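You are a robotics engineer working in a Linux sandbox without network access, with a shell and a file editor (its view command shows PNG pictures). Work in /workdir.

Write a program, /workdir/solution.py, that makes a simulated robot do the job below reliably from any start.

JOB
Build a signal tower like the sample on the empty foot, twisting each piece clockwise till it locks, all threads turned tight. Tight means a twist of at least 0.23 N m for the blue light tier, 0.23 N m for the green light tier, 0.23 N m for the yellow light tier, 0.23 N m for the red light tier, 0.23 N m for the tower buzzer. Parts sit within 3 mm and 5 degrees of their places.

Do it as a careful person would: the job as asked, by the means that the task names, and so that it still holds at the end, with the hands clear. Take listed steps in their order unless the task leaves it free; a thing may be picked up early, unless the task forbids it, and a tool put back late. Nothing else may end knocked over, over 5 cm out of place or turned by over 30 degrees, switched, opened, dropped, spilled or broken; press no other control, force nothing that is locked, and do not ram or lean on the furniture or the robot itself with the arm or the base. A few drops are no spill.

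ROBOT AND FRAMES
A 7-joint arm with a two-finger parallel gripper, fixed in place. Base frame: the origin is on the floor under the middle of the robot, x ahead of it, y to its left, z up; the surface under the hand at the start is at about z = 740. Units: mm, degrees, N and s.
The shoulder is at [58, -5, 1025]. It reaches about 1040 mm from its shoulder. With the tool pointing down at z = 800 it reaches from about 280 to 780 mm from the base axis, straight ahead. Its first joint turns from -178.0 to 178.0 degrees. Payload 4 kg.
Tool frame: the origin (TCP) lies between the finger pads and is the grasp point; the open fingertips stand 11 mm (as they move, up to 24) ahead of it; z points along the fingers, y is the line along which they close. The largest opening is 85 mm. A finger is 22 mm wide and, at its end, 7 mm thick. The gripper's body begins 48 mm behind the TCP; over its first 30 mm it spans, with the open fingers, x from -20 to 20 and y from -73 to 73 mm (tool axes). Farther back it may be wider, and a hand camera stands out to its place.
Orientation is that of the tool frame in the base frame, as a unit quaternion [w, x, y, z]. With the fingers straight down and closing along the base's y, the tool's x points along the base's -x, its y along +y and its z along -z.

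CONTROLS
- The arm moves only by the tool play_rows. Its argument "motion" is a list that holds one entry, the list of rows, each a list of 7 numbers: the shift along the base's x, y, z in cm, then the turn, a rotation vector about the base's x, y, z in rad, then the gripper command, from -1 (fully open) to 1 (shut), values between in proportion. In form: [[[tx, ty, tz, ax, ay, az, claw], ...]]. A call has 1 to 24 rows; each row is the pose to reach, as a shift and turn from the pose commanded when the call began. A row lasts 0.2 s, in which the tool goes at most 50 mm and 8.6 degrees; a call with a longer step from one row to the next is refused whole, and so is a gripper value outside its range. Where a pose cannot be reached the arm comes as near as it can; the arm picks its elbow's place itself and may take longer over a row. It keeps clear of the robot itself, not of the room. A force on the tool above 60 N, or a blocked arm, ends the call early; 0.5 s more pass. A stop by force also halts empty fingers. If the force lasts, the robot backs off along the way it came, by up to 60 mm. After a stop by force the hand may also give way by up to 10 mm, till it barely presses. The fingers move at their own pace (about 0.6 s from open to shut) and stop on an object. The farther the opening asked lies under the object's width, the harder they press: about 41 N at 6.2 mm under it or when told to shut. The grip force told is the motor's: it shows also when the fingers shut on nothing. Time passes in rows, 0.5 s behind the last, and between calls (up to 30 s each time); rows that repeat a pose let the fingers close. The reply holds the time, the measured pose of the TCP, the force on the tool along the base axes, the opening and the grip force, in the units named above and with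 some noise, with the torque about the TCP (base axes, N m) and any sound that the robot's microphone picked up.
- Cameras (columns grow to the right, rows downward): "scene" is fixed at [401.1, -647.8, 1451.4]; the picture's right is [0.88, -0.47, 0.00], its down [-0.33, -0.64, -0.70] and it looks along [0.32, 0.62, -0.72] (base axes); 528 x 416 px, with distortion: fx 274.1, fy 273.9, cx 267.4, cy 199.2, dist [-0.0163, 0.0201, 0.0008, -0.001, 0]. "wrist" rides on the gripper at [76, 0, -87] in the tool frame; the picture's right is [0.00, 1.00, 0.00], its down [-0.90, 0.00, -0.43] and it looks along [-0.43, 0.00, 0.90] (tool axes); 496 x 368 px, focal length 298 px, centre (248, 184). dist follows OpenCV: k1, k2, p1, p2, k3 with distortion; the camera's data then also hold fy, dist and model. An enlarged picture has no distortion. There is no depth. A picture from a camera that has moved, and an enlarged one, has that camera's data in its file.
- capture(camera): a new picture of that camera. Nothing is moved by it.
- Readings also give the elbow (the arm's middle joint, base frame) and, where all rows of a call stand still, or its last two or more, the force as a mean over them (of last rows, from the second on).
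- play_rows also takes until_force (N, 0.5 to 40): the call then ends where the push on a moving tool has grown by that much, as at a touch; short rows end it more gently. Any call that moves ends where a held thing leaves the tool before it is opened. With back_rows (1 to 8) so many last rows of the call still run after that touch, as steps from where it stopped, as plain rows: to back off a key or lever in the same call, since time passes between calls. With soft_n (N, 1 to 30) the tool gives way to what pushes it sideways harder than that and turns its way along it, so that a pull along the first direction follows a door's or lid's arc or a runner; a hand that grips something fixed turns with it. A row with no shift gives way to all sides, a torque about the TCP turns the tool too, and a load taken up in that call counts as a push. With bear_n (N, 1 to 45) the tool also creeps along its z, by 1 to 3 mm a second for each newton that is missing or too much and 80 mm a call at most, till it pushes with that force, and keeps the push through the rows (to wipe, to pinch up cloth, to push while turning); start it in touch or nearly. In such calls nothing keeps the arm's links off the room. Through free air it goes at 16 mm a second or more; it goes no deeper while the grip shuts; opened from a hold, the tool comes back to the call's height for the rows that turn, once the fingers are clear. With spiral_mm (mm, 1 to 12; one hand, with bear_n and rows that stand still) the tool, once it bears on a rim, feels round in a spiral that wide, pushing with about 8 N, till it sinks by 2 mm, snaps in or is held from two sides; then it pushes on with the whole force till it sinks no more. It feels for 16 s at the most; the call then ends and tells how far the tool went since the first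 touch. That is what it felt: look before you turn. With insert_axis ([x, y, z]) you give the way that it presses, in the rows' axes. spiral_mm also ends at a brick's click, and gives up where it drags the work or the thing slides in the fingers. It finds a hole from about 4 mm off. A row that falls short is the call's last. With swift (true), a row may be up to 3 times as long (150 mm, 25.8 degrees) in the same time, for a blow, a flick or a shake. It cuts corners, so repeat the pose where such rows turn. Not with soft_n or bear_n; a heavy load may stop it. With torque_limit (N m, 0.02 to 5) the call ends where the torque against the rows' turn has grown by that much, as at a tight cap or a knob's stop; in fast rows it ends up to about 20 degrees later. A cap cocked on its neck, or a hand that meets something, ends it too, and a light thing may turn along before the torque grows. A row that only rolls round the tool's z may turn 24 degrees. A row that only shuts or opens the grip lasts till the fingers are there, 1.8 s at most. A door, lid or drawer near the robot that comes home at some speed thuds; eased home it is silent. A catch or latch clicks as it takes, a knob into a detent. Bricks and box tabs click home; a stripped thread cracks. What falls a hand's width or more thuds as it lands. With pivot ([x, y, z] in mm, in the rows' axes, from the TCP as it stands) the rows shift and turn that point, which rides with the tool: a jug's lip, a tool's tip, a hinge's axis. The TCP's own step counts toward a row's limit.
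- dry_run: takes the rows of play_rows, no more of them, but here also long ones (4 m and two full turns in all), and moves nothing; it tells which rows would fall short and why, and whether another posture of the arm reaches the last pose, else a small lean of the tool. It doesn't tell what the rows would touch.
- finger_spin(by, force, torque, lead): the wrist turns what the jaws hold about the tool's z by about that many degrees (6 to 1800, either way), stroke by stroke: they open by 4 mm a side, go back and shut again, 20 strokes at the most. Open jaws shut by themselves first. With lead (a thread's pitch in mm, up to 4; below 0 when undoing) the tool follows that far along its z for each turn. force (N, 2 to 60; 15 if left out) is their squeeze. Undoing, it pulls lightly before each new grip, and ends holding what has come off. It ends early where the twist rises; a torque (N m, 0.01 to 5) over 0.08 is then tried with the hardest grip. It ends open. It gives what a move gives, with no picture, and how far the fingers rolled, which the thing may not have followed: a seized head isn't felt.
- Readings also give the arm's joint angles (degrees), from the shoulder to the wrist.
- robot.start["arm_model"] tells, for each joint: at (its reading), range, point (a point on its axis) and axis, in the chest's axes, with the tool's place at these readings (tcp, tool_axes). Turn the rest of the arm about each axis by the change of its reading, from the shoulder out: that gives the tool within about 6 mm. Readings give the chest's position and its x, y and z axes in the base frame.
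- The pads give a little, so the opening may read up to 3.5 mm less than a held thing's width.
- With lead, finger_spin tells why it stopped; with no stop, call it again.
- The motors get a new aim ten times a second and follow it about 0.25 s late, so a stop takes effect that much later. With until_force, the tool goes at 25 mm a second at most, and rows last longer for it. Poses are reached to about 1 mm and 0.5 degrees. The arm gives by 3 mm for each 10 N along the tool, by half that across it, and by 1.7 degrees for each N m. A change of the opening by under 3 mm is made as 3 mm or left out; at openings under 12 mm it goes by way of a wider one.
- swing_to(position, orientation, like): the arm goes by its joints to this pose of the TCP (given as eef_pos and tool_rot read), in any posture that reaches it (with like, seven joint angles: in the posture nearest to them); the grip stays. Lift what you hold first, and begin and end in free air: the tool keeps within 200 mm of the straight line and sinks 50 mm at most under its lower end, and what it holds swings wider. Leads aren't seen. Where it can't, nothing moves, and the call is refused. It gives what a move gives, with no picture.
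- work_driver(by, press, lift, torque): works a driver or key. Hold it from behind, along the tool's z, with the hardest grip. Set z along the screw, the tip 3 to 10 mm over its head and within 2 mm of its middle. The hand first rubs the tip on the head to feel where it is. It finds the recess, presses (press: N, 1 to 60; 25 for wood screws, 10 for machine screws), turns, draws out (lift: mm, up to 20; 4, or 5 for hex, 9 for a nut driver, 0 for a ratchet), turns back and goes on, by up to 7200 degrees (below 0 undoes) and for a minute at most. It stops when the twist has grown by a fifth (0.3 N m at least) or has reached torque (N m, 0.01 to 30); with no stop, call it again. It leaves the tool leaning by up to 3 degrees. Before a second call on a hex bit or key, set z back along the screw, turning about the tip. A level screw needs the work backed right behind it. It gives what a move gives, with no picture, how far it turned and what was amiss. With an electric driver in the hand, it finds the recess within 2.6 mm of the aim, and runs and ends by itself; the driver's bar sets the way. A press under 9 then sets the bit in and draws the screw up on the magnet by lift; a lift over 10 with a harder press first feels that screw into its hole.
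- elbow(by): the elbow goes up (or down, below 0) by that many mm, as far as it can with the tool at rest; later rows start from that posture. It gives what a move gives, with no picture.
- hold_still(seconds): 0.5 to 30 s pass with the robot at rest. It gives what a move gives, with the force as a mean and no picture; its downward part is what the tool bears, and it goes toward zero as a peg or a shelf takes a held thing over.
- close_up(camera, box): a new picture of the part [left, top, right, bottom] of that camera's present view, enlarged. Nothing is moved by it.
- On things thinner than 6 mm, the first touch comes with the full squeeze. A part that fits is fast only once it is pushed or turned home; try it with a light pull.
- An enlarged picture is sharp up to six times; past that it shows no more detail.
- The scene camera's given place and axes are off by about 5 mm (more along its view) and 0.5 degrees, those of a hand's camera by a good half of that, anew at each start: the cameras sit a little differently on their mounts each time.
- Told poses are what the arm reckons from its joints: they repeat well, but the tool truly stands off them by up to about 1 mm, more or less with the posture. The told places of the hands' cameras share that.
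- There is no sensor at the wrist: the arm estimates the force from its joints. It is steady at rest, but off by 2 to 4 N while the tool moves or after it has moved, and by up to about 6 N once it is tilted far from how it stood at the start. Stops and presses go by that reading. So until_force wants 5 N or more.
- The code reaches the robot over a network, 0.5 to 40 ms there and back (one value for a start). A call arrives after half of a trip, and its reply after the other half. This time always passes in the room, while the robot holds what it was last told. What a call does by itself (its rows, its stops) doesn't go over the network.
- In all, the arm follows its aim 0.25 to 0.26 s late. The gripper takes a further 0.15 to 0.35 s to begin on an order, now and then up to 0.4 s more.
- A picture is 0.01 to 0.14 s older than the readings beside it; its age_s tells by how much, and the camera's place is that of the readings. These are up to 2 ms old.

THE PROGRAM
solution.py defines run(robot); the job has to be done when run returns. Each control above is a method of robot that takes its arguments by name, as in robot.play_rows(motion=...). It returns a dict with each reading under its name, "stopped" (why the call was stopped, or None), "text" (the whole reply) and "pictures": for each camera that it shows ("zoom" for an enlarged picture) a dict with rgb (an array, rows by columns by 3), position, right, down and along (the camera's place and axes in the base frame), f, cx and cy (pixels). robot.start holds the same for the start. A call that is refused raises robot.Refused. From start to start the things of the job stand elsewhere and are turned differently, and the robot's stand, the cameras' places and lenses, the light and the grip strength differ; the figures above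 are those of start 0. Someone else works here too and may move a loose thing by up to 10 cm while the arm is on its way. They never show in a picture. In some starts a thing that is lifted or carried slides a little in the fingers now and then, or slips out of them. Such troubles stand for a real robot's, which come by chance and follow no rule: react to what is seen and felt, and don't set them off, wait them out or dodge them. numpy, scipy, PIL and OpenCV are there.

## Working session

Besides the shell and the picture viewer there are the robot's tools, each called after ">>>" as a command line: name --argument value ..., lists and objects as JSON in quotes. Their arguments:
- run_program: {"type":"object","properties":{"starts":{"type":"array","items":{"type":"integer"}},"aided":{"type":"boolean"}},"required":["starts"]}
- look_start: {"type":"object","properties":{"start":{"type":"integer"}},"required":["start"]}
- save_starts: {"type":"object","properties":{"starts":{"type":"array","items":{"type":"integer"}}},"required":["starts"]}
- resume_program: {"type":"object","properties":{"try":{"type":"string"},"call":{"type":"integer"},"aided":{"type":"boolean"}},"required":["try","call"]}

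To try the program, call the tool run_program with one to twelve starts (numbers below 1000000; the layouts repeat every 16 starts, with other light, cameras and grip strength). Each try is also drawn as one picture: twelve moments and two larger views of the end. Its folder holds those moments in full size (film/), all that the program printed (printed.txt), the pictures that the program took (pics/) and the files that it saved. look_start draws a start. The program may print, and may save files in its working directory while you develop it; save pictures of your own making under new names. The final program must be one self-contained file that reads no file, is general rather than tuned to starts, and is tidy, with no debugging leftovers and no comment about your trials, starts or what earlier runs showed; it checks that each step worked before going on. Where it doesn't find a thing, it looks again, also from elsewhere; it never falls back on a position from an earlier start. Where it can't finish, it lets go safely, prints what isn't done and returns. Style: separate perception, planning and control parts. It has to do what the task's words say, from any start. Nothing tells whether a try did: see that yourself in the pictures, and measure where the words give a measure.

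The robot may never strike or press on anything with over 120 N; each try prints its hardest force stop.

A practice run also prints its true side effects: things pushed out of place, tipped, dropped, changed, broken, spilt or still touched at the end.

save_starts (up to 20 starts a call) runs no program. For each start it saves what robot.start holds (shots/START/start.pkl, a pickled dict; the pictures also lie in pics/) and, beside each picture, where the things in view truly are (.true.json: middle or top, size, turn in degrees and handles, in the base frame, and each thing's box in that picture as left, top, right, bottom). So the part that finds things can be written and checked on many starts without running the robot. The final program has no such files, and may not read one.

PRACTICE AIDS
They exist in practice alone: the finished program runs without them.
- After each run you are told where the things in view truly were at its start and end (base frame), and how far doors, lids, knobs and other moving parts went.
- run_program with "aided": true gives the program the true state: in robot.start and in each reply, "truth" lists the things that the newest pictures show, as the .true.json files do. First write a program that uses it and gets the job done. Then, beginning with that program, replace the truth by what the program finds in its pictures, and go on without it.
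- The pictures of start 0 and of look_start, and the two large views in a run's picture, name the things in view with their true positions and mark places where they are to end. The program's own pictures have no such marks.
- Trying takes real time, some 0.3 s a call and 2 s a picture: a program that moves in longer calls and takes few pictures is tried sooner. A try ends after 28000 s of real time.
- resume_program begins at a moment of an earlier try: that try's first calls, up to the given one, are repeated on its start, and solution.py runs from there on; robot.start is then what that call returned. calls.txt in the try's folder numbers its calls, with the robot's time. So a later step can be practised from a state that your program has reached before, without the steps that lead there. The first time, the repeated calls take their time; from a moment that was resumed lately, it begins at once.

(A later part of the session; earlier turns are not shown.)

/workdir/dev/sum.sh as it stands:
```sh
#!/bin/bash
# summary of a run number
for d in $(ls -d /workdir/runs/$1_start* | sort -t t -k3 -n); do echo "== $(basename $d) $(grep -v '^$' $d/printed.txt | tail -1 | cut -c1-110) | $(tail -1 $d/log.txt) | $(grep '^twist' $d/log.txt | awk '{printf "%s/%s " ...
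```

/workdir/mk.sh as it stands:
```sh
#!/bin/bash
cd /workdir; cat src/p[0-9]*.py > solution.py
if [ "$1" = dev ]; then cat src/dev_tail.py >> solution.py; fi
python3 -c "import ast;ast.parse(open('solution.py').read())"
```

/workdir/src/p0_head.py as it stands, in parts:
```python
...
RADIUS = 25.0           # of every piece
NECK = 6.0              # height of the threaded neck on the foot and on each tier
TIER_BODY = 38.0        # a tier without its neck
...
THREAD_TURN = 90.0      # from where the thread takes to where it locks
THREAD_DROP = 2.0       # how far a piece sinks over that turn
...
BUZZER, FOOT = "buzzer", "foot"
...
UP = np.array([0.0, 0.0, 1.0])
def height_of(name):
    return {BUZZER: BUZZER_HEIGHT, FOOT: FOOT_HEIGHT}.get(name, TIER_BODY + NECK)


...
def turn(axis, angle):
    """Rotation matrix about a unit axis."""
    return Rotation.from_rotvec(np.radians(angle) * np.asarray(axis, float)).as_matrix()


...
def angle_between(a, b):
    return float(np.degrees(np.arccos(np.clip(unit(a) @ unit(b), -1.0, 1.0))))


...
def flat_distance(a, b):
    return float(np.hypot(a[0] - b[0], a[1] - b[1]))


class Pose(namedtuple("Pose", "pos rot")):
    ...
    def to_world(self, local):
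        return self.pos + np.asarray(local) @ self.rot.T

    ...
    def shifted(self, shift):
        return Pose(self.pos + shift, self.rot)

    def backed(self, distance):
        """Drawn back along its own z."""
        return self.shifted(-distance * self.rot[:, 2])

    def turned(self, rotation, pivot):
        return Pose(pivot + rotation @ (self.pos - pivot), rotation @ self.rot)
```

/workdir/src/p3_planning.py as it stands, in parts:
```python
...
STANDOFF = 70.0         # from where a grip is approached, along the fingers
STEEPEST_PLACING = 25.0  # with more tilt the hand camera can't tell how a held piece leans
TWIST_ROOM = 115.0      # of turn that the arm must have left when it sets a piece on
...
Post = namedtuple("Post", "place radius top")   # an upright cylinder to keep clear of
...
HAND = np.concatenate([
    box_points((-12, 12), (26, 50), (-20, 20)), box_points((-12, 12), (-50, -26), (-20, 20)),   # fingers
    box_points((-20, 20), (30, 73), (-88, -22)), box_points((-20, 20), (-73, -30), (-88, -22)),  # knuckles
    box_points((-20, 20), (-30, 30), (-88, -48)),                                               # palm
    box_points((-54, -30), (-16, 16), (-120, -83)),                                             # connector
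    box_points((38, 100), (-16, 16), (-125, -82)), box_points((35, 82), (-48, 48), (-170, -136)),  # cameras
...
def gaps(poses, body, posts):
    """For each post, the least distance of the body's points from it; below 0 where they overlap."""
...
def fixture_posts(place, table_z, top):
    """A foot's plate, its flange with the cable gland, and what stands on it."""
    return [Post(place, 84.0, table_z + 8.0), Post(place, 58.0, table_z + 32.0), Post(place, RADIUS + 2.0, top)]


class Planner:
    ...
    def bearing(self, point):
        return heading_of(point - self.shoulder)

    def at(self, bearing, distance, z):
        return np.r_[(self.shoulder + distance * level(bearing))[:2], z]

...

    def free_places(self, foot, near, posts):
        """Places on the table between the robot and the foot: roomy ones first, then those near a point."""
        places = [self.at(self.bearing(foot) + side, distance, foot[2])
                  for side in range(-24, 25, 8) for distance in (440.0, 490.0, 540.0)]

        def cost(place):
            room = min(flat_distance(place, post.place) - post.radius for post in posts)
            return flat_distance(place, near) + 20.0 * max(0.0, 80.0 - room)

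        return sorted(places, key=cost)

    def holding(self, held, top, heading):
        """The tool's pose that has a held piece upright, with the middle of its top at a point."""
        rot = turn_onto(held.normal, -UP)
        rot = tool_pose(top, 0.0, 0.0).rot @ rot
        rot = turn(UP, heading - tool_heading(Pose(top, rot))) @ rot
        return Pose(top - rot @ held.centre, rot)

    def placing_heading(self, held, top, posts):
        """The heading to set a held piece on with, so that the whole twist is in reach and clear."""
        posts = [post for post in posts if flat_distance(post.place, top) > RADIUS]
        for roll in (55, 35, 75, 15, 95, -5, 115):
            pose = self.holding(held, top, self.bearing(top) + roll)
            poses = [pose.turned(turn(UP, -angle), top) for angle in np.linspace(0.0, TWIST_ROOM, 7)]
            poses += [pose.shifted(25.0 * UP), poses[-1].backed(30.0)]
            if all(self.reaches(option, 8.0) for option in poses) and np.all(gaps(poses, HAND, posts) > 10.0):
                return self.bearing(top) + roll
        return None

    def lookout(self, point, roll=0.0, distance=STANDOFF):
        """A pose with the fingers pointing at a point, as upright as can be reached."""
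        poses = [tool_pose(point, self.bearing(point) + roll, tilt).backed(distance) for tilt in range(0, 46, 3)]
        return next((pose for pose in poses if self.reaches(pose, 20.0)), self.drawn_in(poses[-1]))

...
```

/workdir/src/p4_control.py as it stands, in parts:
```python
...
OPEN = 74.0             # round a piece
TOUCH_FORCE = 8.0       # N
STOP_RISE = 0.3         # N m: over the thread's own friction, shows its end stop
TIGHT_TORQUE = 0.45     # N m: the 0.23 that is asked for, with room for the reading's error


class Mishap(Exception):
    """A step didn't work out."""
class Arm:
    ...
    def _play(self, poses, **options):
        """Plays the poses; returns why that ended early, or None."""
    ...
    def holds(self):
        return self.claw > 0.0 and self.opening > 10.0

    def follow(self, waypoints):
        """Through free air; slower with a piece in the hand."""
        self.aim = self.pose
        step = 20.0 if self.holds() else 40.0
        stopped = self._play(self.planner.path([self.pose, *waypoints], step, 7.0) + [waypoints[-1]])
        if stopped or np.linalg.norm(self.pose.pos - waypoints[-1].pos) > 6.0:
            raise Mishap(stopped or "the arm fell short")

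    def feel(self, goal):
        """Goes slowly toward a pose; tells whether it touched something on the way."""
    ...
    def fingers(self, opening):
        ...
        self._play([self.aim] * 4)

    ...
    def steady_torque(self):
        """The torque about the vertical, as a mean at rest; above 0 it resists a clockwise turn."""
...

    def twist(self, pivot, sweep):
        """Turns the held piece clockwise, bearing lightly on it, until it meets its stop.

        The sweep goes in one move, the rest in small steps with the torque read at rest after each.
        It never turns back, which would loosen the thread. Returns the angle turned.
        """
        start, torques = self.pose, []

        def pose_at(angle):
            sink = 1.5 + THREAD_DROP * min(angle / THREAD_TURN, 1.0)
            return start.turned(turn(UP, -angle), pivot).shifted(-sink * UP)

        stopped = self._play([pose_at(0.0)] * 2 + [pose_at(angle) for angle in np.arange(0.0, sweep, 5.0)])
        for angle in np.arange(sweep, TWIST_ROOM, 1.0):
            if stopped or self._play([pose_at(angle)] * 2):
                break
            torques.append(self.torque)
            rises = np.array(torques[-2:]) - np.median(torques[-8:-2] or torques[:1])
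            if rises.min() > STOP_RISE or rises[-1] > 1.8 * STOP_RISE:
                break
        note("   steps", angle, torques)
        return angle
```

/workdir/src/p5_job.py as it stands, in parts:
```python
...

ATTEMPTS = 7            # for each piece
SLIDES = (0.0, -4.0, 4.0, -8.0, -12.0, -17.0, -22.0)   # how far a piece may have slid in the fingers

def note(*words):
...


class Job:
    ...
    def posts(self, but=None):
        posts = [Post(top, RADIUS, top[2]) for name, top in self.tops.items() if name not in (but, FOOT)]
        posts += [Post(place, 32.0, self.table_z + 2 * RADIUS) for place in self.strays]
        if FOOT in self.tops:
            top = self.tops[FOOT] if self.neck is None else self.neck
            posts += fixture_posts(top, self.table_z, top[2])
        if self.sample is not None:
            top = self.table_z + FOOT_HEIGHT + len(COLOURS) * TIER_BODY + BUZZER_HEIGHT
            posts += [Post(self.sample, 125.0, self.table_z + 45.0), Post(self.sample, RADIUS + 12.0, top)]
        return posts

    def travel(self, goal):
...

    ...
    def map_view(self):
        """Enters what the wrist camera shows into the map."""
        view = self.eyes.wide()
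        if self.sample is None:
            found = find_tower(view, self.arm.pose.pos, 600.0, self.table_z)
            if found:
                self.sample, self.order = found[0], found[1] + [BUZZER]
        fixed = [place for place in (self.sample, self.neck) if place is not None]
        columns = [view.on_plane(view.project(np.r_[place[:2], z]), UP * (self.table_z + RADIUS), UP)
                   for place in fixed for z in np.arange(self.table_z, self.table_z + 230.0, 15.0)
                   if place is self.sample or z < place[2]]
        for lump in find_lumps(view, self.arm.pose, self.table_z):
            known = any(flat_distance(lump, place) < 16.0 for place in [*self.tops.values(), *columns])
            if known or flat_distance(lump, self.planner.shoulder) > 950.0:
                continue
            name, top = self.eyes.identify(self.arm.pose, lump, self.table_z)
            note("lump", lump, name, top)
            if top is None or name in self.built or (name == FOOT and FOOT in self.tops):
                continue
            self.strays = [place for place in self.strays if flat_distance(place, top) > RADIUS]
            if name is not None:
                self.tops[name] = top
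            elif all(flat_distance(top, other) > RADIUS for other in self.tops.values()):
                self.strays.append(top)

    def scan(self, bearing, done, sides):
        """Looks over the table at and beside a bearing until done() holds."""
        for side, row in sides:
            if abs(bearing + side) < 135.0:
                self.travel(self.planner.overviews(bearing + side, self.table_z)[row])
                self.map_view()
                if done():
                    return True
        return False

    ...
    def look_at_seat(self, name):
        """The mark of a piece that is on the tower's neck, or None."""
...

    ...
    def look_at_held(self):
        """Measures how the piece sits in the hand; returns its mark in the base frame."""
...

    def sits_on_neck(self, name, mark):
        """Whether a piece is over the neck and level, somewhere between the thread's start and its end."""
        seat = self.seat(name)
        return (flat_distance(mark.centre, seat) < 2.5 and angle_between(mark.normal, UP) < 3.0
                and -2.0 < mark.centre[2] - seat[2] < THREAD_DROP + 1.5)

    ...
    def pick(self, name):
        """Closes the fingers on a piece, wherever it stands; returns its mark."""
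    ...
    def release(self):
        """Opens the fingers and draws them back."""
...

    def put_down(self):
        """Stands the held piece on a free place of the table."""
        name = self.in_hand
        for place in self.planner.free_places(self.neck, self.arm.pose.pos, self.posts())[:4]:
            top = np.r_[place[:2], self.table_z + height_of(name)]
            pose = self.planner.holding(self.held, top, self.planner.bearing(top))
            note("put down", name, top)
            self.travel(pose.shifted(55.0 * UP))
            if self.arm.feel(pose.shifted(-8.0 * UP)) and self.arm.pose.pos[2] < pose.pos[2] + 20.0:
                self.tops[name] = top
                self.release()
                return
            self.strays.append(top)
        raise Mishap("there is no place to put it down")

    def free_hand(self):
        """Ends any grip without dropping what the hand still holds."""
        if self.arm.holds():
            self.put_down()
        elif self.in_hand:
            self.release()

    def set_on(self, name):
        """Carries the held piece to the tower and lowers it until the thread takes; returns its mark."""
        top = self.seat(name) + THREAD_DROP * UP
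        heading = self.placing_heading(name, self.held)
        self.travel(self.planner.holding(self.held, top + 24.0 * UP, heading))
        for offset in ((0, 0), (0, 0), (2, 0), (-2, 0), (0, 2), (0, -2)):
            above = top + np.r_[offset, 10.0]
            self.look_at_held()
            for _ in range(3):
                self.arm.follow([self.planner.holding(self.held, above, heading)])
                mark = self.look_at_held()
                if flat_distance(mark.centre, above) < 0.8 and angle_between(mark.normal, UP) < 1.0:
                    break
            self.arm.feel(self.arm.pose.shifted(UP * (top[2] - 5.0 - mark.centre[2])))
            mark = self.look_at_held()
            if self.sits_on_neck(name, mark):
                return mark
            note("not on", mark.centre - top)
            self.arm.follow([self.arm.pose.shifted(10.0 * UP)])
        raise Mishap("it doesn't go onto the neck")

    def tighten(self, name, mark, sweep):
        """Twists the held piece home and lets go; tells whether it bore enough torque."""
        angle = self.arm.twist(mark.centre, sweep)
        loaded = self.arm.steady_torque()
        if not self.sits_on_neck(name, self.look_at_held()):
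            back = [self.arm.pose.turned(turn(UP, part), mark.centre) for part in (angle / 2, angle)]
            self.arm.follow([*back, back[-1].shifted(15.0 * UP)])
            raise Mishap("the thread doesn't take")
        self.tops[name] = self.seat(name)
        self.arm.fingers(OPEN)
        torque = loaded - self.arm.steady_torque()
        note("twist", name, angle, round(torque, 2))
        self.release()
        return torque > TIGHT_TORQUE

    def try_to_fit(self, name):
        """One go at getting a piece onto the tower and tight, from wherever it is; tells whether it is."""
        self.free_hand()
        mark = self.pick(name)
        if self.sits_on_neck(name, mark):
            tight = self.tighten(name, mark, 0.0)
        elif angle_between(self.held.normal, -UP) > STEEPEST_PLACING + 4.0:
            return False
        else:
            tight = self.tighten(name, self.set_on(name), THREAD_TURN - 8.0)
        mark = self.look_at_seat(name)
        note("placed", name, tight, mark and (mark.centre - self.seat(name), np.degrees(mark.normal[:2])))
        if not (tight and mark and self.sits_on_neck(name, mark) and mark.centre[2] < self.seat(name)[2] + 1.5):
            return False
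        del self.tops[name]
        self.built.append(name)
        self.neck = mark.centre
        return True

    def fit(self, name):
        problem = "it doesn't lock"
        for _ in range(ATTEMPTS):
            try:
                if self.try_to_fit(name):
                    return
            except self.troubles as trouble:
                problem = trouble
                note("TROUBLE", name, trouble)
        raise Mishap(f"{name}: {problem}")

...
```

```bash
cd /workdir && dev/sum.sh 016; grep -v -E "lump|truth" runs/016_start11/log.txt | head -12 | cut -c1-300; grep -h touch runs/016_*/log.txt | head -20; grep -E "steps|steady" runs/016_start5/log.txt | cut -c1-330
```

```text
== 016_start1 The tower is built and tight: blue, green, yellow, red, buzzer | grip force 25.4 calls 299 | 94.0/0.7 93.0/0.86 93.0/0.67 114.0/0.36 2.0/0.51 114.0/0.52 
placed red False (array([-0.3,  0.2,  0.3]), array([-0. ,  0.1]))
== 016_start2 The tower is built and tight: blue, green, yellow, red, buzzer | grip force 43.5 calls 254 | 92.0/1.08 92.0/0.83 107.0/0.96 92.0/0.99 92.0/0.82 
not there 42.0 None
== 016_start3 The tower is built and tight: blue, green, yellow, red, buzzer | grip force 38.2 calls 229 | 92.0/0.7 93.0/1.26 92.0/1.02 93.0/0.79 92.0/0.84 
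not there 0.0 None
== 016_start4 The tower is built and tight: blue, green, yellow, red, buzzer | grip force 30.3 calls 250 | 92.0/0.92 93.0/0.92 92.0/0.81 92.0/1.05 93.0/1.03 
   !! 151 play_rows [876.7, 158.6, 830.4] 19.2 stopped in row 5: the held thing left the tool; the commanded pose is now the measured one ['stopped in row 5: the held thing left the tool; th
TROUBLE red stopped in row 5: the held thing left the tool; the commanded pose is now the measured one
put down red [586.1 122.1 785.3]
put down red [564.  194.1 785.3]
put down red [537.4 110.8 785.3]
put down red [517.4 176.1 785.3]
not there 42.0 None
== 016_start5 The tower is built and tight: blue, green, yellow, red, buzzer | grip force 32.4 calls 369 | 114.0/-0.03 26.0/0.76 96.0/0.76 92.0/1.0 99.0/0.98 94.0/0.84 
placed blue False (array([-0.1, -0.2,  0.2]), array([-0.2,  0.3]))
TROUBLE green the thread doesn't take
put down green [543.5 -79.9 784.3]
   !! 190 play_rows [541.5, -78.8, 826.6] 38.1 stopped in row 4: the held thing left the tool; the commanded pose is now the measured one ['stopped in row 4: the held thing left the tool; th
TROUBLE green stopped in row 4: the held thing left the tool; the commanded pose is now the measured one
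put down green [543.5 -79.9 784.3]
put down green [ 527.6 -146.5  784.3]
put down green [ 479.9 -131.5  784.3]
put down green [592.8 -88.1 784.3]
TROUBLE green there is no place to put it down
== 016_start9 The tower is built and tight: blue, green, yellow, red, buzzer | grip force 29.3 calls 264 | 94.0/0.56 92.0/0.78 93.0/0.7 93.0/0.65 93.0/0.98 
not there 42.0 None
== 016_start10 The tower is built and tight: blue, green, yellow, red, buzzer | grip force 33.6 calls 234 | 92.0/0.97 92.0/0.66 92.0/1.06 93.0/0.7 93.0/0.62 
== 016_start11 The hand could not be drawn clear: there is no clear way. | grip force 25.1 calls 41 | 
put down blue [498.9 -34.2 783.8]
TROUBLE blue there is no clear way
put down blue [498.9 -34.2 783.8]
TROUBLE blue there is no clear way
put down blue [498.9 -34.2 783.8]
TROUBLE blue there is no clear way
put down blue [498.9 -34.2 783.8]
TROUBLE blue there is no clear way
put down blue [498.9 -34.2 783.8]
TROUBLE blue there is no clear way
put down blue [498.9 -34.2 783.8]
TROUBLE blue there is no clear way
put down blue [498.9 -34.2 783.8]
hint (array([ 894.2, -257.9,  784. ]), ['blue', 'green', 'yellow', 'red'])
{'foot': [654.0, -127.0, 790.0], 'red': [619.0, -271.0, 784.0], 'blue': [855.0, -87.0, 784.0], 'green': [763.0, 125.0, 784.0], 'other': [633.0, -376.0, 784.0], 'buzzer': [737.0, -47.0, 769.0], 'yellow': [580.0, 40.0, 784.0]} [] [ 896.4 -250.4  784. ] ['blue', 'green', 'yellow', 'red', 'buzzer']
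mount [1.8 1.6 0.7] [-0.2  0.2  0. ] [ 648.4 -130.   789.8]
grip blue [855.  -87.3 768.8] -74 42 19.0
held blue [847.3 -90.8 783.6] [-0.1 -1.1] local [ 10.1  -0.5 -10.9]
put down blue [498.9 -34.2 783.8]
TROUBLE blue there is no clear way
put down blue [498.9 -34.2 783.8]
TROUBLE blue there is no clear way
put down blue [498.9 -34.2 783.8]
TROUBLE blue there is no clear way
put down blue [498.9 -34.2 783.8]
   touch 4.0 [-0.6 -0.2  1.8]
   touch 4.5 [-0.9  2.7  1.9]
   touch 4.5 [1.8 1.2 2.1]
   touch 4.4 [-1.5  0.4  1.8]
   touch 4.3 [ 0.4 -1.8  0.9]
   touch 4.0 [-2.9  0.1  1.8]
   touch 4.2 [ 0.5 -1.5  0.9]
   touch 4.2 [-0.4 -1.2 -5. ]
   touch 4.2 [ 0.8 -0.8  1.2]
   touch 4.3 [-1.4  0.3  0.4]
   touch 4.4 [-1.2  0.6  0.1]
   touch 2.9 [1.5 1.6 3.1]
   touch 4.2 [-1.9  1.3  0.8]
   touch 3.8 [-0.6  1.2 -2.5]
   touch 8.6 [-1.4 -0.1  1.5]
   touch 45.9 [-0.7  0.8  1. ]
   touch 4.2 [ 2.1 -0.3 -1.2]
   touch 4.2 [ 0.7 -0.2  4.6]
   touch 4.3 [1.  0.3 2.7]
   touch 4.0 [-0.7 -0.5  2.2]
   steps 114.0 [0.23, 0.17, 0.28, 0.22, 0.22, 0.32, 0.24, 0.14, 0.27, 0.19, 0.18, 0.13, 0.13, 0.07, 0.15, 0.17, 0.07, 0.01, 0.05, 0.06, 0.06, 0.08, 0.21, 0.13, 0.06, 0.04, 0.11, 0.14, 0.01, 0.0, 0.1, 0.11, 0.25]
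   steady [0.24, 0.26, 0.27]
   steady [0.29, 0.29, 0.28]
   steps 26.0 [0.01, 0.09, 0.18, 0.25, 0.24, 0.31, 0.32, 0.33, 0.3, 0.31, 0.44, 0.44, 0.43, 0.29, 0.36, 0.4, 0.48, 0.43, 0.42, 0.43, 0.45, 0.42, 0.45, 0.31, 0.56, 0.95, 1.04]
   steady [1.0, 1.03, 1.03]
   steady [0.26, 0.27, 0.25]
   steps 99.0 [0.47, 0.46, 0.56, 0.56, 0.6, 0.56, 0.65, 0.59, 0.36, 0.51, 0.73, 0.65, 0.83, 0.63, 0.82, 0.92, 1.09, 1.21]
   steady [1.2, 1.18, 1.16]
   steps 96.0 [0.44, 0.52, 0.44, 0.5, 0.47, 0.6, 0.56, 0.56, 0.52, 0.47, 0.49, 0.57, 0.49, 0.72, 1.09]
   steady [1.05, 1.06, 1.07]
   steady [0.31, 0.3, 0.3]
   steps 92.0 [0.47, 0.37, 0.38, 0.41, 0.34, 0.42, 0.3, 0.27, 0.37, 0.66, 1.19]
   steady [1.23, 1.18, 1.16]
   steady [0.19, 0.19, 0.18]
   steps 99.0 [0.46, 0.5, 0.47, 0.48, 0.55, 0.52, 0.53, 0.51, 0.43, 0.51, 0.93, 0.76, 0.62, 0.77, 0.84, 1.01, 1.13, 1.13]
   steady [1.14, 1.07, 1.09]
   steady [0.13, 0.13, 0.11]
   steps 94.0 [0.44, 0.44, 0.47, 0.37, 0.35, 0.35, 0.41, 0.28, 0.24, 0.2, 0.6, 0.77, 0.98]
   steady [1.0, 0.97, 0.97]
   steady [0.15, 0.14, 0.14]
```

```bash
cd /workdir && grep -v lump runs/016_start1/log.txt | sed -n '/grip red/,$p' | cut -c1-330; echo; grep -v lump runs/016_start5/log.txt | sed -n '/grip blue/,/put down/p' | cut -c1-150
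```

```text
grip red [ 223.3 -740.7  767.1] -67 18 13.0
held red [ 220.7 -746.8  781. ] [2.6 3.4] local [  4.8   0.4 -12. ]
      truth 163 red (214, -627, 974, -137, 3)
      truth 164 red (217, -597, 947, -97, 4)
held red [ 219.3 -597.9  966.2] [ 3.4 -0.3] local [  4.6  -0.1 -12. ]
      truth 166 red (219, -598, 933, -98, 1)
held red [ 219.7 -598.4  951.8] [-0.4 -0.2] local [  4.6  -0.  -12.1]
      truth 168 red (220, -598, 923, -98, 0)
held red [ 220.5 -598.6  941.8] [-1.   0.2] local [  5.    0.1 -12.2]
      truth 170 red (220, -598, 921, -178, 0)
      truth 172 red (220, -598, 921, 179, 0)
   steps 114.0 [0.18, 0.18, 0.2, 0.27, 0.19, 0.26, 0.19, 0.25, 0.13, 0.23, 0.28, 0.42, 0.45, 0.63, 0.51, 0.39, 0.55, 0.65, 0.56, 0.56, 0.52, 0.6, 0.67, 0.4, 0.44, 0.41, 0.3, 0.4, 0.18, 0.3, 0.3, 0.4, 0.37]
   steady [0.37, 0.35, 0.35]
held red [ 219.1 -598.7  939.7] [1.7 0.6] local [  6.4  -0.1 -11.9]
   steady [0.0, 0.0, -0.02]
twist red 114.0 0.36
placed red False (array([-0.3,  0.2,  0.3]), array([-0. ,  0.1]))
grip red [ 219.7 -598.1  925.2] 55 0 3.0
held red [ 219.3 -598.1  939.5] [ 0.6 -0.5] local [ -0.3   0.2 -14.3]
   steps 2.0 [0.08, 0.44, 0.55]
   steady [0.52, 0.51, 0.5]
held red [ 219.2 -597.9  939.6] [ 0.6 -0.5] local [ -0.8   0.3 -14.4]
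   steady [0.01, 0.0, 0.0]
twist red 2.0 0.51
placed red True (array([-0.2,  0.2,  0.3]), array([0.1, 0.2]))
grip buzzer [ 503.3 -526.9  767.1] 0 0 50.0
      truth 244 buz (503, -532, 756, -157, 0)
held buzzer [ 503.1 -532.3  767.3] [ 0.2 -0.1] local [-0.6 -0.   0.2]
      truth 246 buz (277, -585, 978, -127, 0)
      truth 247 buz (220, -598, 978, -127, 0)
held buzzer [ 219.8 -598.   989.5] [-0.1 -0. ] local [-0.4 -0.1 -0. ]
      truth 249 buz (220, -598, 964, -127, 0)
held buzzer [ 219.3 -598.   975.3] [-0.  0.] local [-0.6 -0.   0.3]
      truth 251 buz (220, -598, 953, -127, 0)
   touch 4.5 [1.8 1.2 2.1]
held buzzer [ 219.3 -598.   965. ] [ 0.2 -0.1] local [-0.7 -0.2  0.3]
      truth 253 buz (220, -598, 952, 153, 0)
   steps 114.0 [0.33, 0.35, 0.33, 0.35, 0.34, 0.35, 0.37, 0.35, 0.4, 0.46, 0.51, 0.5, 0.55, 0.42, 0.59, 0.59, 0.67, 0.7, 0.72, 0.71, 0.67, 0.62, 0.64, 0.66, 0.6, 0.6, 0.59, 0.54, 0.51, 0.48, 0.46, 0.54, 0.5]
   steady [0.51, 0.49, 0.47]
held buzzer [ 219.5 -597.6  963.1] [-0.1  0. ] local [-1.8  0.3  0.2]
   steady [-0.03, -0.03, -0.03]
twist buzzer 114.0 0.52
placed buzzer True (array([ 0.3, -0.1,  0.4]), array([-0. ,  0.3]))
grip force 25.4 calls 299

grip blue [683.1 -74.8 769.3] -15 0 18.0
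held blue [683.1 -75.5 783.3] [ 0.7 -0.1] local [ -0.7   0.7 -14.1]
      truth 38 blu (648, 71, 833, -69, 1)
held blue [647.4  68.6 853.8] [0.5 0.2] local [ -0.6   0.6 -14. ]
      truth 40 blu (648, 70, 820, -69, 1)
held blue [646.8  67.8 840.4] [-0.2 -0.1] local [ -0.8   0.5 -14.3]
held blue [647.9  69.1 840.4] [-0.1 -0.2] local [ -0.7   0.6 -14.2]
      truth 44 blu (648, 70, 808, -69, 0)
   touch 3.8 [-0.6  1.2 -2.5]
held blue [647.7  67.9 829.1] [0.3 0.9] local [ -0.4   0.9 -14.4]
      truth 46 blu (648, 70, 808, -149, 0)
      truth 71 blu (648, 70, 807, -175, 0)
      truth 76 blu (648, 70, 807, 180, 0)
   steps 114.0 [0.23, 0.17, 0.28, 0.22, 0.22, 0.32, 0.24, 0.14, 0.27, 0.19, 0.18, 0.13, 0.13, 0.07, 0.15, 0.17, 0.07, 0.01, 0.05, 0.06, 0.06, 0.08, 0.
   steady [0.24, 0.26, 0.27]
held blue [647.5  68.8 828.1] [ 0.7 -0.5] local [ -1.1   0.2 -13.5]
   steady [0.29, 0.29, 0.28]
twist blue 114.0 -0.03
placed blue False (array([-0.1, -0.2,  0.2]), array([-0.2,  0.3]))
grip blue [647.5  68.5 813.3] 55 0 3.0
held blue [647.6  68.  827.5] [0.4 1. ] local [ -0.4   0.3 -13.8]
      truth 124 blu (648, 70, 806, 154, 0)
   steps 26.0 [0.01, 0.09, 0.18, 0.25, 0.24, 0.31, 0.32, 0.33, 0.3, 0.31, 0.44, 0.44, 0.43, 0.29, 0.36, 0.4, 0.48, 0.43, 0.42, 0.43, 0.45, 0.42, 0.45,
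   steady [1.0, 1.03, 1.03]
held blue [647.6  67.9 827. ] [0.6 0.6] local [ -0.8   0.5 -13.7]
   steady [0.26, 0.27, 0.25]
twist blue 26.0 0.76
placed blue True (array([ 0.2, -0.4, -0.1]), array([-0.2,  0.1]))
grip green [771.1  98.4 769.3] -34 18 16.0
held green [771.6  97.  784. ] [-2.4  1.9] local [  3.8   0.6 -13.2]
      truth 146 gre (664, 73, 871, 89, 3)
      truth 147 gre (646, 69, 871, 90, 3)
held green [646.9  68.1 891.3] [1.6 2.7] local [  3.6   0.4 -12.7]
      truth 149 gre (648, 69, 858, 89, 1)
held green [647.9  67.8 878. ] [-0.9 -0.6] local [  3.7   0.3 -12.8]
held green [647.6  68.6 878.5] [0.8 0.3] local [  3.6   0.2 -12.9]
      truth 153 gre (648, 70, 846, 89, 0)
held green [647.8  68.4 866.7] [-1.1 -0.4] local [  3.3   0.1 -13.1]
      truth 155 gre (648, 70, 845, 10, 0)
   steps 99.0 [0.47, 0.46, 0.56, 0.56, 0.6, 0.56, 0.65, 0.59, 0.36, 0.51, 0.73, 0.65, 0.83, 0.63, 0.82, 0.92, 1.09, 1.21]
   steady [1.2, 1.18, 1.16]
held green [647.9  67.7 866.4] [-4.4  2. ] local [  2.2   0.5 -13.6]
      truth 178 gre (647, 71, 858, 96, 1)
TROUBLE green the thread doesn't take
put down green [543.5 -79.9 784.3]
```

```bash
cd /workdir && grep -h touch runs/016_*/log.txt | awk '{print $2}' | sort -n | uniq -c | tr '\n' ';'; grep -v lump runs/016_start4/log.txt | sed -n '/grip red/,/twist red/p' | cut -c1-150 | head -30; grep -v lump runs/016_start5/log.txt | sed -n '/put down/,/twist green/p' | cut -c1-150 | head -30
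```

```text
      1 2.9;      1 3.8;      3 4.0;      6 4.2;      3 4.3;      2 4.4;      2 4.5;      1 8.6;      1 45.9;grip red [880.9 166.6 770.3] 0 24 50.0
held red [877.3 159.6 785. ] [-1.9 -0. ] local [  5.5  -0.2 -13. ]
   !! 151 play_rows [876.7, 158.6, 830.4] 19.2 stopped in row 5: the held thing left the tool; the commanded pose is now the measured one ['stopped in
      truth 151 red (897, 181, 762, -40, 0)
TROUBLE red stopped in row 5: the held thing left the tool; the commanded pose is now the measured one
put down red [586.1 122.1 785.3]
put down red [564.  194.1 785.3]
put down red [537.4 110.8 785.3]
put down red [517.4 176.1 785.3]
   touch 2.9 [1.5 1.6 3.1]
grip red [517.4 176.1 770.3] -45 0 -8.0
not there 42.0 None
grip red [896.7 179.5 770.3] 0 30 50.0
held red [896.6 180.5 784.2] [-1.  0.] local [  7.1  -0.4 -12.2]
      truth 178 red (668, 85, 947, -2, 0)
      truth 179 red (649, -30, 947, -2, 0)
held red [648.7 -30.1 969.8] [-0.7 -0.5] local [  6.7  -0.  -11.8]
      truth 181 red (648, -30, 934, -2, 1)
held red [647.2 -30.4 956.2] [ 0.3 -0.1] local [  7.   -0.3 -11.9]
held red [648.4 -30.6 955.7] [ 0.4 -0. ] local [  6.6  -0.3 -11.8]
      truth 185 red (648, -30, 923, -3, 0)
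   touch 4.2 [-1.9  1.3  0.8]
held red [647.4 -30.2 945.2] [-0.9 -0.3] local [  6.3  -0.4 -12.2]
      truth 187 red (648, -30, 921, -83, 0)
   steps 92.0 [0.19, 0.03, 0.05, 0.16, 0.14, 0.19, 0.22, 0.32, 0.24, 0.68, 1.11]
   steady [1.08, 1.11, 1.1]
held red [647.5 -29.7 943.2] [-1.1  0.3] local [  6.4  -0.2 -12.2]
   steady [0.04, 0.04, 0.05]
twist red 92.0 1.05
put down green [543.5 -79.9 784.3]
      truth 179 gre (542, -77, 818, 26, 4)
      truth 180 gre (543, -78, 764, 26, 4)
   touch 8.6 [-1.4 -0.1  1.5]
      truth 181 gre (542, -77, 762, 25, 0)
grip green [543.5 -79.9 769.3] 0 0 28.0
held green [541.  -79.1 783.1] [0.9 0.3] local [  0.    0.5 -14.2]
   !! 190 play_rows [541.5, -78.8, 826.6] 38.1 stopped in row 4: the held thing left the tool; the commanded pose is now the measured one ['stopped in
TROUBLE green stopped in row 4: the held thing left the tool; the commanded pose is now the measured one
put down green [543.5 -79.9 784.3]
   touch 45.9 [-0.7  0.8  1. ]
put down green [ 527.6 -146.5  784.3]
put down green [ 479.9 -131.5  784.3]
put down green [592.8 -88.1 784.3]
TROUBLE green there is no place to put it down
grip green [541.4 -79.1 769.3] 30 0 -6.0
held green [540.6 -80.2 783. ] [0.7 0.7] local [ -0.9   0.4 -13.6]
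      truth 211 gre (648, 70, 872, 65, 1)
held green [646.9  68.1 892. ] [-0.4 -0.1] local [ -1.    0.1 -13.6]
      truth 213 gre (649, 70, 858, 65, 1)
held green [648.   68.2 878.1] [0.3 0.4] local [ -1.1   0.2 -13.8]
      truth 215 gre (648, 70, 847, 64, 0)
   touch 4.2 [ 2.1 -0.3 -1.2]
held green [647.5  67.8 866.9] [0.5 1. ] local [ -1.4   0.1 -13.4]
      truth 217 gre (648, 70, 845, -16, 0)
   steps 96.0 [0.44, 0.52, 0.44, 0.5, 0.47, 0.6, 0.56, 0.56, 0.52, 0.47, 0.49, 0.57, 0.49, 0.72, 1.09]
   steady [1.05, 1.06, 1.07]
held green [647.3  68.7 865.9] [ 0.8 -0.1] local [ -1.3  -0.3 -13.9]
   steady [0.31, 0.3, 0.3]
twist green 96.0 0.76
```

```bash
cd /workdir && python3 - <<'E'
s=open('src/p3_planning.py').read()
old=s[s.index('    def free_places('):s.index('    def holding(')]
s=s.replace(old,'')
s=s.replace('''    def lookout(self''','''    def resting_poses(self, held, top_z, foot, tool, posts):
        """Poses that stand a held piece on the table before the foot: roomy places first, then near ones."""
        places = [self.at(self.bearing(foot) + side, distance, top_z)
                  for side in range(-24, 25, 8) for distance in (440.0, 490.0, 540.0, 590.0)]

        def cost(place):
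            room = min(flat_distance(place, post.place) - post.radius for post in posts)
            return flat_distance(place, tool.pos) + 20.0 * max(0.0, 80.0 - room)

        for place in sorted(places, key=cost):
            for roll in (0, 45, -45, 90, -90):
                pose = self.holding(held, place, self.bearing(place) + roll)
                poses = [pose, pose.shifted(STANDOFF * UP), pose.backed(45.0)]
                if all(map(self.reaches, poses)) and np.all(gaps(poses, HAND, posts) > 8.0):
                    yield pose
                    break

    def lookout(self''')
open('src/p3_planning.py','w').write(s)

s=open('src/p4_control.py').read()
s=s.replace('''TIGHT_TORQUE = 0.45     # N m: the 0.23 that is asked for, with room for the reading's error
''','')
s=s.replace("return self.claw > 0.0 and self.opening > 10.0","return self.claw > 0.0 and self.opening > RADIUS")
s=s.replace('''    def twist(self, pivot, sweep):
        """Turns the held piece clockwise, bearing lightly on it, until it meets its stop.
''','''    def twist(self, pivot, sink, sweep):
        """Turns the held piece clockwise, aimed lower by sink so as to bear on it, until it meets its stop.
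''').replace('''            sink = 1.5 + THREAD_DROP * min(angle / THREAD_TURN, 1.0)
''','')
open('src/p4_control.py','w').write(s)

s=open('src/p5_job.py').read()
s=s.replace('''ATTEMPTS = 7            # for each piece
''','''ATTEMPTS = 8            # for each piece
TIGHT = 0.23            # N m, as asked
''')
s=s.replace('''        posts += [Post(place, 32.0, self.table_z + 2 * RADIUS) for place in self.strays]''','''        posts += [Post(place, 30.0, self.table_z + TIER_BODY + NECK) for place in self.strays]''')
s=s.replace('''posts += [Post(self.sample, 125.0, self.table_z + 45.0), Post(self.sample, RADIUS + 12.0, top)]''','''posts += fixture_posts(self.sample, self.table_z, top) + [Post(self.sample, RADIUS + 12.0, top)]''')
old=s[s.index("            if top is None or name in self.built"):s.index("    def scan(")]
s=s.replace(old,'''            if name in self.built or (name == FOOT and FOOT in self.tops):
                continue
            place = lump if top is None else top
            self.strays = [other for other in self.strays if flat_distance(other, place) > 45.0]
            if name is not None:
                self.tops[name] = top
            elif all(flat_distance(other, place) > 45.0 for other in self.tops.values()):
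                self.strays.append(place)

''')
old=s[s.index("    def sits_on_neck("):s.index("    def placing_heading(")]
s=s.replace(old,'''    def sits_on_neck(self, name, mark, play=1.0):
        """Whether a piece is over the neck and level, somewhere between the thread's start and its end."""
        seat = self.seat(name)
        return (flat_distance(mark.centre, seat) < 2.5 * play and angle_between(mark.normal, UP) < 3.0 * play
                and -3.0 < mark.centre[2] - seat[2] < THREAD_DROP + 1.5)

''')
old=s[s.index("    def put_down("):s.index("    def set_on(")]
s=s.replace(old,'''    def put_down(self):
        """Stands the held piece on a free place of the table."""
        top_z = self.table_z + height_of(self.in_hand)
        poses = self.planner.resting_poses(self.held, top_z, self.neck, self.arm.pose, self.posts())
        for pose in itertools.islice(poses, 4):
            top = pose.to_world(self.held.centre)
            note("put down", self.in_hand, top)
            self.travel(pose.shifted(60.0 * UP))
            self.arm.feel(pose.shifted(-6.0 * UP))
            if self.arm.pose.pos[2] < pose.pos[2] + 22.0:
                self.tops[self.in_hand] = top
                self.release()
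                return
            self.strays.append(top)
        raise Mishap("there is no place to put it down")

    def free_hand(self):
        """Ends any grip without dropping what the hand still holds."""
        if self.in_hand:
            self.arm.fingers(0.0)
            if self.arm.holds():
                self.put_down()
            else:
                self.release()

''')
old=s[s.index("    def tighten("):s.index("    def fit(")]
s=s.replace(old,'''    def tighten(self, name, mark, sweep):
        """Twists the held piece home and lets go; returns the torque that it bore at the end."""
        sink = 1.2 + np.clip(mark.centre[2] - self.seat(name)[2], 0.0, THREAD_DROP)
        angle = self.arm.twist(mark.centre, sink, sweep)
        loaded = self.arm.steady_torque()
        if not self.sits_on_neck(name, self.look_at_held(), play=2.5):
            back = [self.arm.pose.turned(turn(UP, part), mark.centre) for part in (angle / 2, angle)]
            self.arm.follow([*back, back[-1].shifted(15.0 * UP)])
            raise Mishap("the thread doesn't take")
        self.tops[name] = self.seat(name)
        self.arm.fingers(OPEN)
        torque = loaded - self.arm.steady_torque()
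        note("twist", name, angle, round(torque, 2))
        self.release()
        return torque

    def try_to_fit(self, name):
        """One go at getting a piece onto the tower and tight, from wherever it is; tells whether it is."""
        self.free_hand()
        mark = self.pick(name)
        if self.sits_on_neck(name, mark):
            tight = self.tighten(name, mark, 0.0) > 1.5 * TIGHT
        elif angle_between(self.held.normal, -UP) > STEEPEST_PLACING + 7.0:
            return False
        else:
            tight = self.tighten(name, self.set_on(name), THREAD_TURN - 8.0) > 2.0 * TIGHT
        mark = self.look_at_seat(name)
        note("placed", name, tight, mark and (mark.centre - self.seat(name), np.degrees(mark.normal[:2])))
        if not (tight and mark and self.sits_on_neck(name, mark) and mark.centre[2] < self.seat(name)[2] + 1.5):
            return False
        del self.tops[name]
        self.built.append(name)
        self.neck = mark.centre
        return True

''')
open('src/p5_job.py','w').write(s)
E
./mk.sh dev; sed -i 's/|Error|/|Error|truth.*, [1-9][0-9]+\\)|/' dev/sum.sh
```

```text
(no output)
```

>>> run_program --starts '[11,12,13,14,15,4,5,17]' --aided true

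```text
start 11: the program ran to its end; ended at 266 s after 232 calls; force stops 0; side effects: none; picture: runs/017_start11/film.png
truly, at the start (base frame, mm): blue light tier middle [847.0, -90.0, 762.0], turned -114.0 degrees; green light tier middle [754.0, 121.0, 762.0], turned 107.0 degrees; yellow light tier middle [572.0, 39.0, 762.0], turned 19.0 degrees; red light tier middle [614.0, -274.0, 762.0], turned 25.0 degrees; tower buzzer middle [730.0, -49.0, 754.0], turned -175.0 degrees
truly, at the end (base frame, mm): blue light tier middle [648.0, -130.0, 806.0], turned -156.0 degrees; green light tier middle [648.0, -130.0, 844.0], turned 51.0 degrees; yellow light tier middle [648.0, -130.0, 883.0], turned -34.0 degrees; red light tier middle [648.0, -130.0, 921.0], turned 34.0 degrees; tower buzzer middle [648.0, -130.0, 951.0], turned 111.0 degrees
The tower is built and tight: blue, green, yellow, red, buzzer

start 12: the program ran to its end; ended at 264 s after 230 calls; force stops 0; side effects: none; picture: runs/017_start12/film.png
truly, at the start (base frame, mm): blue light tier middle [445.0, -138.0, 762.0], turned 114.0 degrees; green light tier middle [694.0, 137.0, 762.0], turned -118.0 degrees; yellow light tier middle [750.0, -303.0, 762.0], turned -102.0 degrees; red light tier middle [786.0, 5.0, 762.0], turned 83.0 degrees; tower buzzer middle [476.0, 81.0, 754.0], turned -40.0 degrees; white light tier middle [628.0, -280.0, 762.0], turned -90.0 degrees
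truly, at the end (base frame, mm): blue light tier middle [648.0, -30.0, 806.0], turned 88.0 degrees; green light tier middle [648.0, -30.0, 844.0], turned -169.0 degrees; yellow light tier middle [648.0, -30.0, 883.0], turned -116.0 degrees; red light tier middle [648.0, -30.0, 921.0], turned 44.0 degrees; tower buzzer middle [648.0, -30.0, 951.0], turned -89.0 degrees; white light tier middle [628.0, -280.0, 762.0], turned -90.0 degrees
The tower is built and tight: blue, green, yellow, red, buzzer

start 13: the program ran to its end; ended at 251 s after 212 calls; force stops 0; side effects: none; picture: runs/017_start13/film.png
truly, at the start (base frame, mm): blue light tier middle [610.0, -234.0, 762.0], turned -180.0 degrees; green light tier middle [789.0, 57.0, 762.0], turned -79.0 degrees; yellow light tier middle [872.0, -93.0, 762.0], turned -39.0 degrees; red light tier middle [639.0, 61.0, 762.0], turned -174.0 degrees; tower buzzer middle [571.0, -108.0, 754.0], turned 62.0 degrees
truly, at the end (base frame, mm): blue light tier middle [698.0, -80.0, 806.0], turned 162.0 degrees; green light tier middle [698.0, -80.0, 844.0], turned -126.0 degrees; yellow light tier middle [698.0, -80.0, 883.0], turned -48.0 degrees; red light tier middle [698.0, -80.0, 921.0], turned 137.0 degrees; tower buzzer middle [698.0, -80.0, 951.0], turned 32.0 degrees
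The tower is built and tight: blue, green, yellow, red, buzzer

start 14: the program ran to its end; ended at 283 s after 248 calls; force stops 0; side effects: none; picture: runs/017_start14/film.png
truly, at the start (base frame, mm): blue light tier middle [111.0, -542.0, 762.0], turned 79.0 degrees; green light tier middle [384.0, -605.0, 762.0], turned 151.0 degrees; yellow light tier middle [1.0, -660.0, 762.0], turned 58.0 degrees; red light tier middle [351.0, -775.0, 762.0], turned -162.0 degrees; tower buzzer middle [507.0, -532.0, 754.0], turned -98.0 degrees; white light tier middle [-80.0, -628.0, 762.0], turned 180.0 degrees
truly, at the end (base frame, mm): blue light tier middle [170.0, -648.0, 806.0], turned 42.0 degrees; green light tier middle [170.0, -648.0, 844.0], turned 98.0 degrees; yellow light tier middle [170.0, -648.0, 883.0], turned 8.0 degrees; red light tier middle [170.0, -648.0, 921.0], turned 153.0 degrees; tower buzzer middle [170.0, -648.0, 951.0], turned -171.0 degrees; white light tier middle [-80.0, -628.0, 762.0], turned 180.0 degrees
The tower is built and tight: blue, green, yellow, red, buzzer

start 15: the program ran to its end; ended at 267 s after 224 calls; force stops 0; side effects: none; picture: runs/017_start15/film.png
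truly, at the start (base frame, mm): blue light tier middle [719.0, -286.0, 762.0], turned 48.0 degrees; green light tier middle [877.0, -54.0, 762.0], turned -49.0 degrees; yellow light tier middle [498.0, -67.0, 762.0], turned -13.0 degrees; red light tier middle [781.0, 83.0, 762.0], turned -118.0 degrees; tower buzzer middle [487.0, 195.0, 754.0], turned 109.0 degrees; white light tier middle [628.0, -330.0, 762.0], turned -90.0 degrees
truly, at the end (base frame, mm): blue light tier middle [648.0, -80.0, 806.0], turned 28.0 degrees; green light tier middle [648.0, -80.0, 844.0], turned -96.0 degrees; yellow light tier middle [648.0, -80.0, 883.0], turned -51.0 degrees; red light tier middle [648.0, -80.0, 921.0], turned -167.0 degrees; tower buzzer middle [648.0, -80.0, 951.0], turned 42.0 degrees
The tower is built and tight: blue, green, yellow, red, buzzer

start 4: the program ran to its end; ended at 257 s after 218 calls; force stops 0; side effects: none; picture: runs/017_start4/film.png
truly, at the start (base frame, mm): blue light tier middle [785.0, 34.0, 762.0], turned 157.0 degrees; green light tier middle [694.0, -182.0, 762.0], turned -52.0 degrees; yellow light tier middle [611.0, -128.0, 762.0], turned -81.0 degrees; red light tier middle [877.0, 160.0, 762.0], turned 47.0 degrees; tower buzzer middle [654.0, 285.0, 754.0], turned 40.0 degrees
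truly, at the end (base frame, mm): blue light tier middle [648.0, -30.0, 806.0], turned 116.0 degrees; green light tier middle [648.0, -30.0, 844.0], turned -72.0 degrees; yellow light tier middle [648.0, -30.0, 883.0], turned 163.0 degrees; red light tier middle [648.0, -30.0, 921.0], turned -2.0 degrees; tower buzzer middle [648.0, -30.0, 951.0], turned -26.0 degrees; white light tier middle [628.0, -280.0, 762.0], turned -90.0 degrees
The tower is built and tight: blue, green, yellow, red, buzzer

start 5: the program ran to its end; ended at 275 s after 238 calls; force stops 0; side effects: none; picture: runs/017_start5/film.png
truly, at the start (base frame, mm): blue light tier middle [684.0, -74.0, 762.0], turned -153.0 degrees; green light tier middle [772.0, 100.0, 762.0], turned 2.0 degrees; yellow light tier middle [487.0, 11.0, 762.0], turned -96.0 degrees; red light tier middle [597.0, 208.0, 762.0], turned -41.0 degrees; tower buzzer middle [570.0, 331.0, 754.0], turned 15.0 degrees
truly, at the end (base frame, mm): blue light tier middle [648.0, 70.0, 806.0], turned -159.0 degrees; green light tier middle [648.0, 70.0, 844.0], turned -34.0 degrees; yellow light tier middle [648.0, 70.0, 883.0], turned -144.0 degrees; red light tier middle [648.0, 70.0, 921.0], turned -41.0 degrees; tower buzzer middle [648.0, 70.0, 951.0], turned -41.0 degrees; white light tier middle [628.0, -180.0, 762.0], turned -90.0 degrees
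The tower is built and tight: blue, green, yellow, red, buzzer

start 17: the program ran to its end; ended at 274 s after 240 calls; force stops 0; side effects: none; picture: runs/017_start17/film.png
truly, at the start (base frame, mm): blue light tier middle [64.0, -631.0, 762.0], turned 92.0 degrees; green light tier middle [167.0, -494.0, 762.0], turned 114.0 degrees; yellow light tier middle [322.0, -640.0, 762.0], turned -140.0 degrees; red light tier middle [221.0, -746.0, 762.0], turned 145.0 degrees; tower buzzer middle [503.0, -532.0, 754.0], turned -157.0 degrees
truly, at the end (base frame, mm): blue light tier middle [220.0, -598.0, 806.0], turned 178.0 degrees; green light tier middle [220.0, -598.0, 844.0], turned 81.0 degrees; yellow light tier middle [220.0, -598.0, 883.0], turned 132.0 degrees; red light tier middle [220.0, -598.0, 921.0], turned 112.0 degrees; tower buzzer middle [220.0, -598.0, 951.0], turned 144.0 degrees; white light tier middle [-30.0, -578.0, 762.0], turned 180.0 degrees
The tower is built and tight: blue, green, yellow, red, buzzer
```

```bash
cd /workdir && dev/sum.sh 017; grep -h "^grip [a-z]* \[" runs/017*/log.txt | awk '{print $(NF-2), $(NF-1), $NF}' | tr '\n' ';'
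```

```text
== 017_start4 The tower is built and tight: blue, green, yellow, red, buzzer | grip force 30.3 calls 218 | 92.0/0.75 91.0/0.99 92.0/0.95 92.0/0.98 92.0/1.2 
== 017_start5 The tower is built and tight: blue, green, yellow, red, buzzer | grip force 32.5 calls 238 | 92.0/0.8 92.0/0.84 92.0/0.78 95.0/0.82 92.0/0.76 
not there 42.0 None
== 017_start11 The tower is built and tight: blue, green, yellow, red, buzzer | grip force 25.4 calls 232 | 102.0/0.81 93.0/0.64 92.0/0.85 92.0/0.82 92.0/0.54 
== 017_start12 The tower is built and tight: blue, green, yellow, red, buzzer | grip force 45.4 calls 230 | 92.0/1.33 92.0/0.93 92.0/0.77 92.0/1.15 93.0/1.34 
not on [ 1.6  2.3 -0. ]
== 017_start13 The tower is built and tight: blue, green, yellow, red, buzzer | grip force 34.4 calls 212 | 91.0/0.81 92.0/0.58 92.0/0.88 93.0/0.79 93.0/0.5 
== 017_start14 The tower is built and tight: blue, green, yellow, red, buzzer | grip force 27.5 calls 248 | 93.0/0.61 92.0/0.69 93.0/0.83 114.0/0.69 93.0/0.76 
not there 42.0 None
== 017_start15 The tower is built and tight: blue, green, yellow, red, buzzer | grip force 29.7 calls 224 | 101.0/0.85 92.0/0.89 91.0/0.84 92.0/0.69 93.0/0.76 
not there 42.0 None
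== 017_start17 The tower is built and tight: blue, green, yellow, red, buzzer | grip force 26.6 calls 240 | 92.0/0.69 93.0/0.78 91.0/1.01 91.0/0.57 98.0/0.78 
   !! 34 play_rows [95.1, -624.3, 833.9] 31.2 stopped in row 7: the held thing left the tool; the commanded pose is now the measured one ['stopped in row 7: the held thing left the tool; the
TROUBLE blue stopped in row 7: the held thing left the tool; the commanded pose is now the measured one
0 18 31.0;0 6 50.0;0 0 48.0;-30 0 19.0;30 0 21.0;0 0 50.0;0 0 39.0;0 12 50.0;0 6 41.0;0 0 50.0;0 0 42.0;0 6 39.0;-35 24 19.0;0 0 19.0;0 6 19.0;15 0 25.0;0 0 32.0;0 0 50.0;30 0 19.0;0 24 50.0;0 0 50.0;0 6 50.0;-35 24 16.0;0 24 50.0;0 0 21.0;0 6 50.0;0 0 50.0;0 0 23.0;-30 0 24.0;0 0 19.0;47 6 18.0;0 12 18.0;0 0 50.0;0 6 50.0;0 0 19.0;102 24 7.0;0 24 50.0;0 0 50.0;-15 0 19.0;0 6 34.0;0 0 46.0;20 24 8.0;-45 0 24.0;0 0 50.0;
```

```bash
cd /workdir && grep -v lump runs/017_start12/log.txt | grep -B14 -A12 "not on" | cut -c1-150; python3 - <<'E'
s=open('src/p4_control.py').read()
s=s.replace('''STOP_RISE = 0.3         # N m: over the thread's own friction, shows its end stop
''','''STOP_RISE = 0.33        # N m: a sudden rise like this shows a thread's end stop
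STOP_TORQUE = 0.7       # N m: and so does this much in all
''')
old=s[s.index("        start, torques = self.pose, []"):s.index('        note("   steps"')]
s=s.replace(old,'''        start, idle, torques = self.pose, self.torque, []

        def pose_at(angle):
            return start.turned(turn(UP, -angle), pivot).shifted(-sink * UP)

        stopped = self._play([pose_at(0.0)] * 2 + [pose_at(angle) for angle in np.arange(0.0, sweep, 5.0)])
        for angle in np.arange(sweep, TWIST_ROOM, 0.75):
            if stopped or self._play([pose_at(angle)] * 2):
                break
            torques.append(self.torque)
            if self.torque - np.median(torques[-9:]) > STOP_RISE or self.torque - idle > STOP_TORQUE:
                break
''')
open('src/p4_control.py','w').write(s)
s=open('src/p5_job.py').read()
s=s.replace("self.tighten(name, mark, 0.0)","self.tighten(name, mark, 1.5)").replace("THREAD_TURN - 8.0","THREAD_TURN - 5.0")
open('src/p5_job.py','w').write(s)
E
./mk.sh dev
```

```text
      truth 1 buz (476, 81, 754, -40, 0)
      truth 1 whi (628, -280, 762, -90, 0)
hint (array([ 881.8, -144.1,  784. ]), ['blue', 'green', 'yellow', 'red'])
{'foot': [645.0, -29.0, 790.0], 'red': [782.0, 6.0, 784.0], 'yellow': [746.0, -301.0, 784.0], 'green': [690.0, 137.0, 784.0], 'other': [625.0, -277.0,
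mount [ 2.2 -1.6 -0.7] [ 0.2 -0.1 -0.1] [647.8 -30.3 791.7]
grip blue [ 442.1 -135.5  770.7] 0 0 50.0
held blue [ 444.2 -137.9  784.4] [ 1.1 -0.2] local [ -0.8   0.  -14.5]
      truth 42 blu (648, -29, 833, -174, 1)
held blue [648.  -30.4 856. ] [-0.1 -0.8] local [ -0.5   0.5 -14.7]
      truth 44 blu (649, -30, 820, -174, 1)
held blue [648.3 -30.4 842.2] [-0.1  0.2] local [ -0.7   0.1 -14.3]
      truth 46 blu (649, -29, 810, 178, 5)
   touch 4.8 [ 2.   2.3 -0.3]
held blue [649.3 -28.  831.7] [3.2 4.9] local [ -0.3  -0.2 -15. ]
not on [ 1.6  2.3 -0. ]
      truth 48 blu (647, -31, 819, 178, 5)
held blue [648.  -29.8 841.8] [3.1 4.7] local [  0.1  -0.2 -15.1]
      truth 50 blu (648, -29, 820, 178, 1)
held blue [648.1 -29.8 841.6] [0.3 0.3] local [  0.2  -0.1 -14.9]
      truth 52 blu (648, -30, 808, 177, 0)
held blue [647.8 -30.5 830.3] [0.6 0.6] local [  0.   0. -15.]
      truth 54 blu (648, -30, 807, 98, 0)
   steps 92.0 [0.5, 0.58, 0.57, 0.53, 0.54, 0.53, 0.57, 0.46, 0.52, 0.99, 1.44]
   steady [1.42, 1.41, 1.36]
held blue [647.7 -30.  828.6] [ 1.4 -0.5] local [  0.   -0.3 -15.2]
   steady [0.07, 0.07, 0.07]
twist blue 92.0 1.33
```

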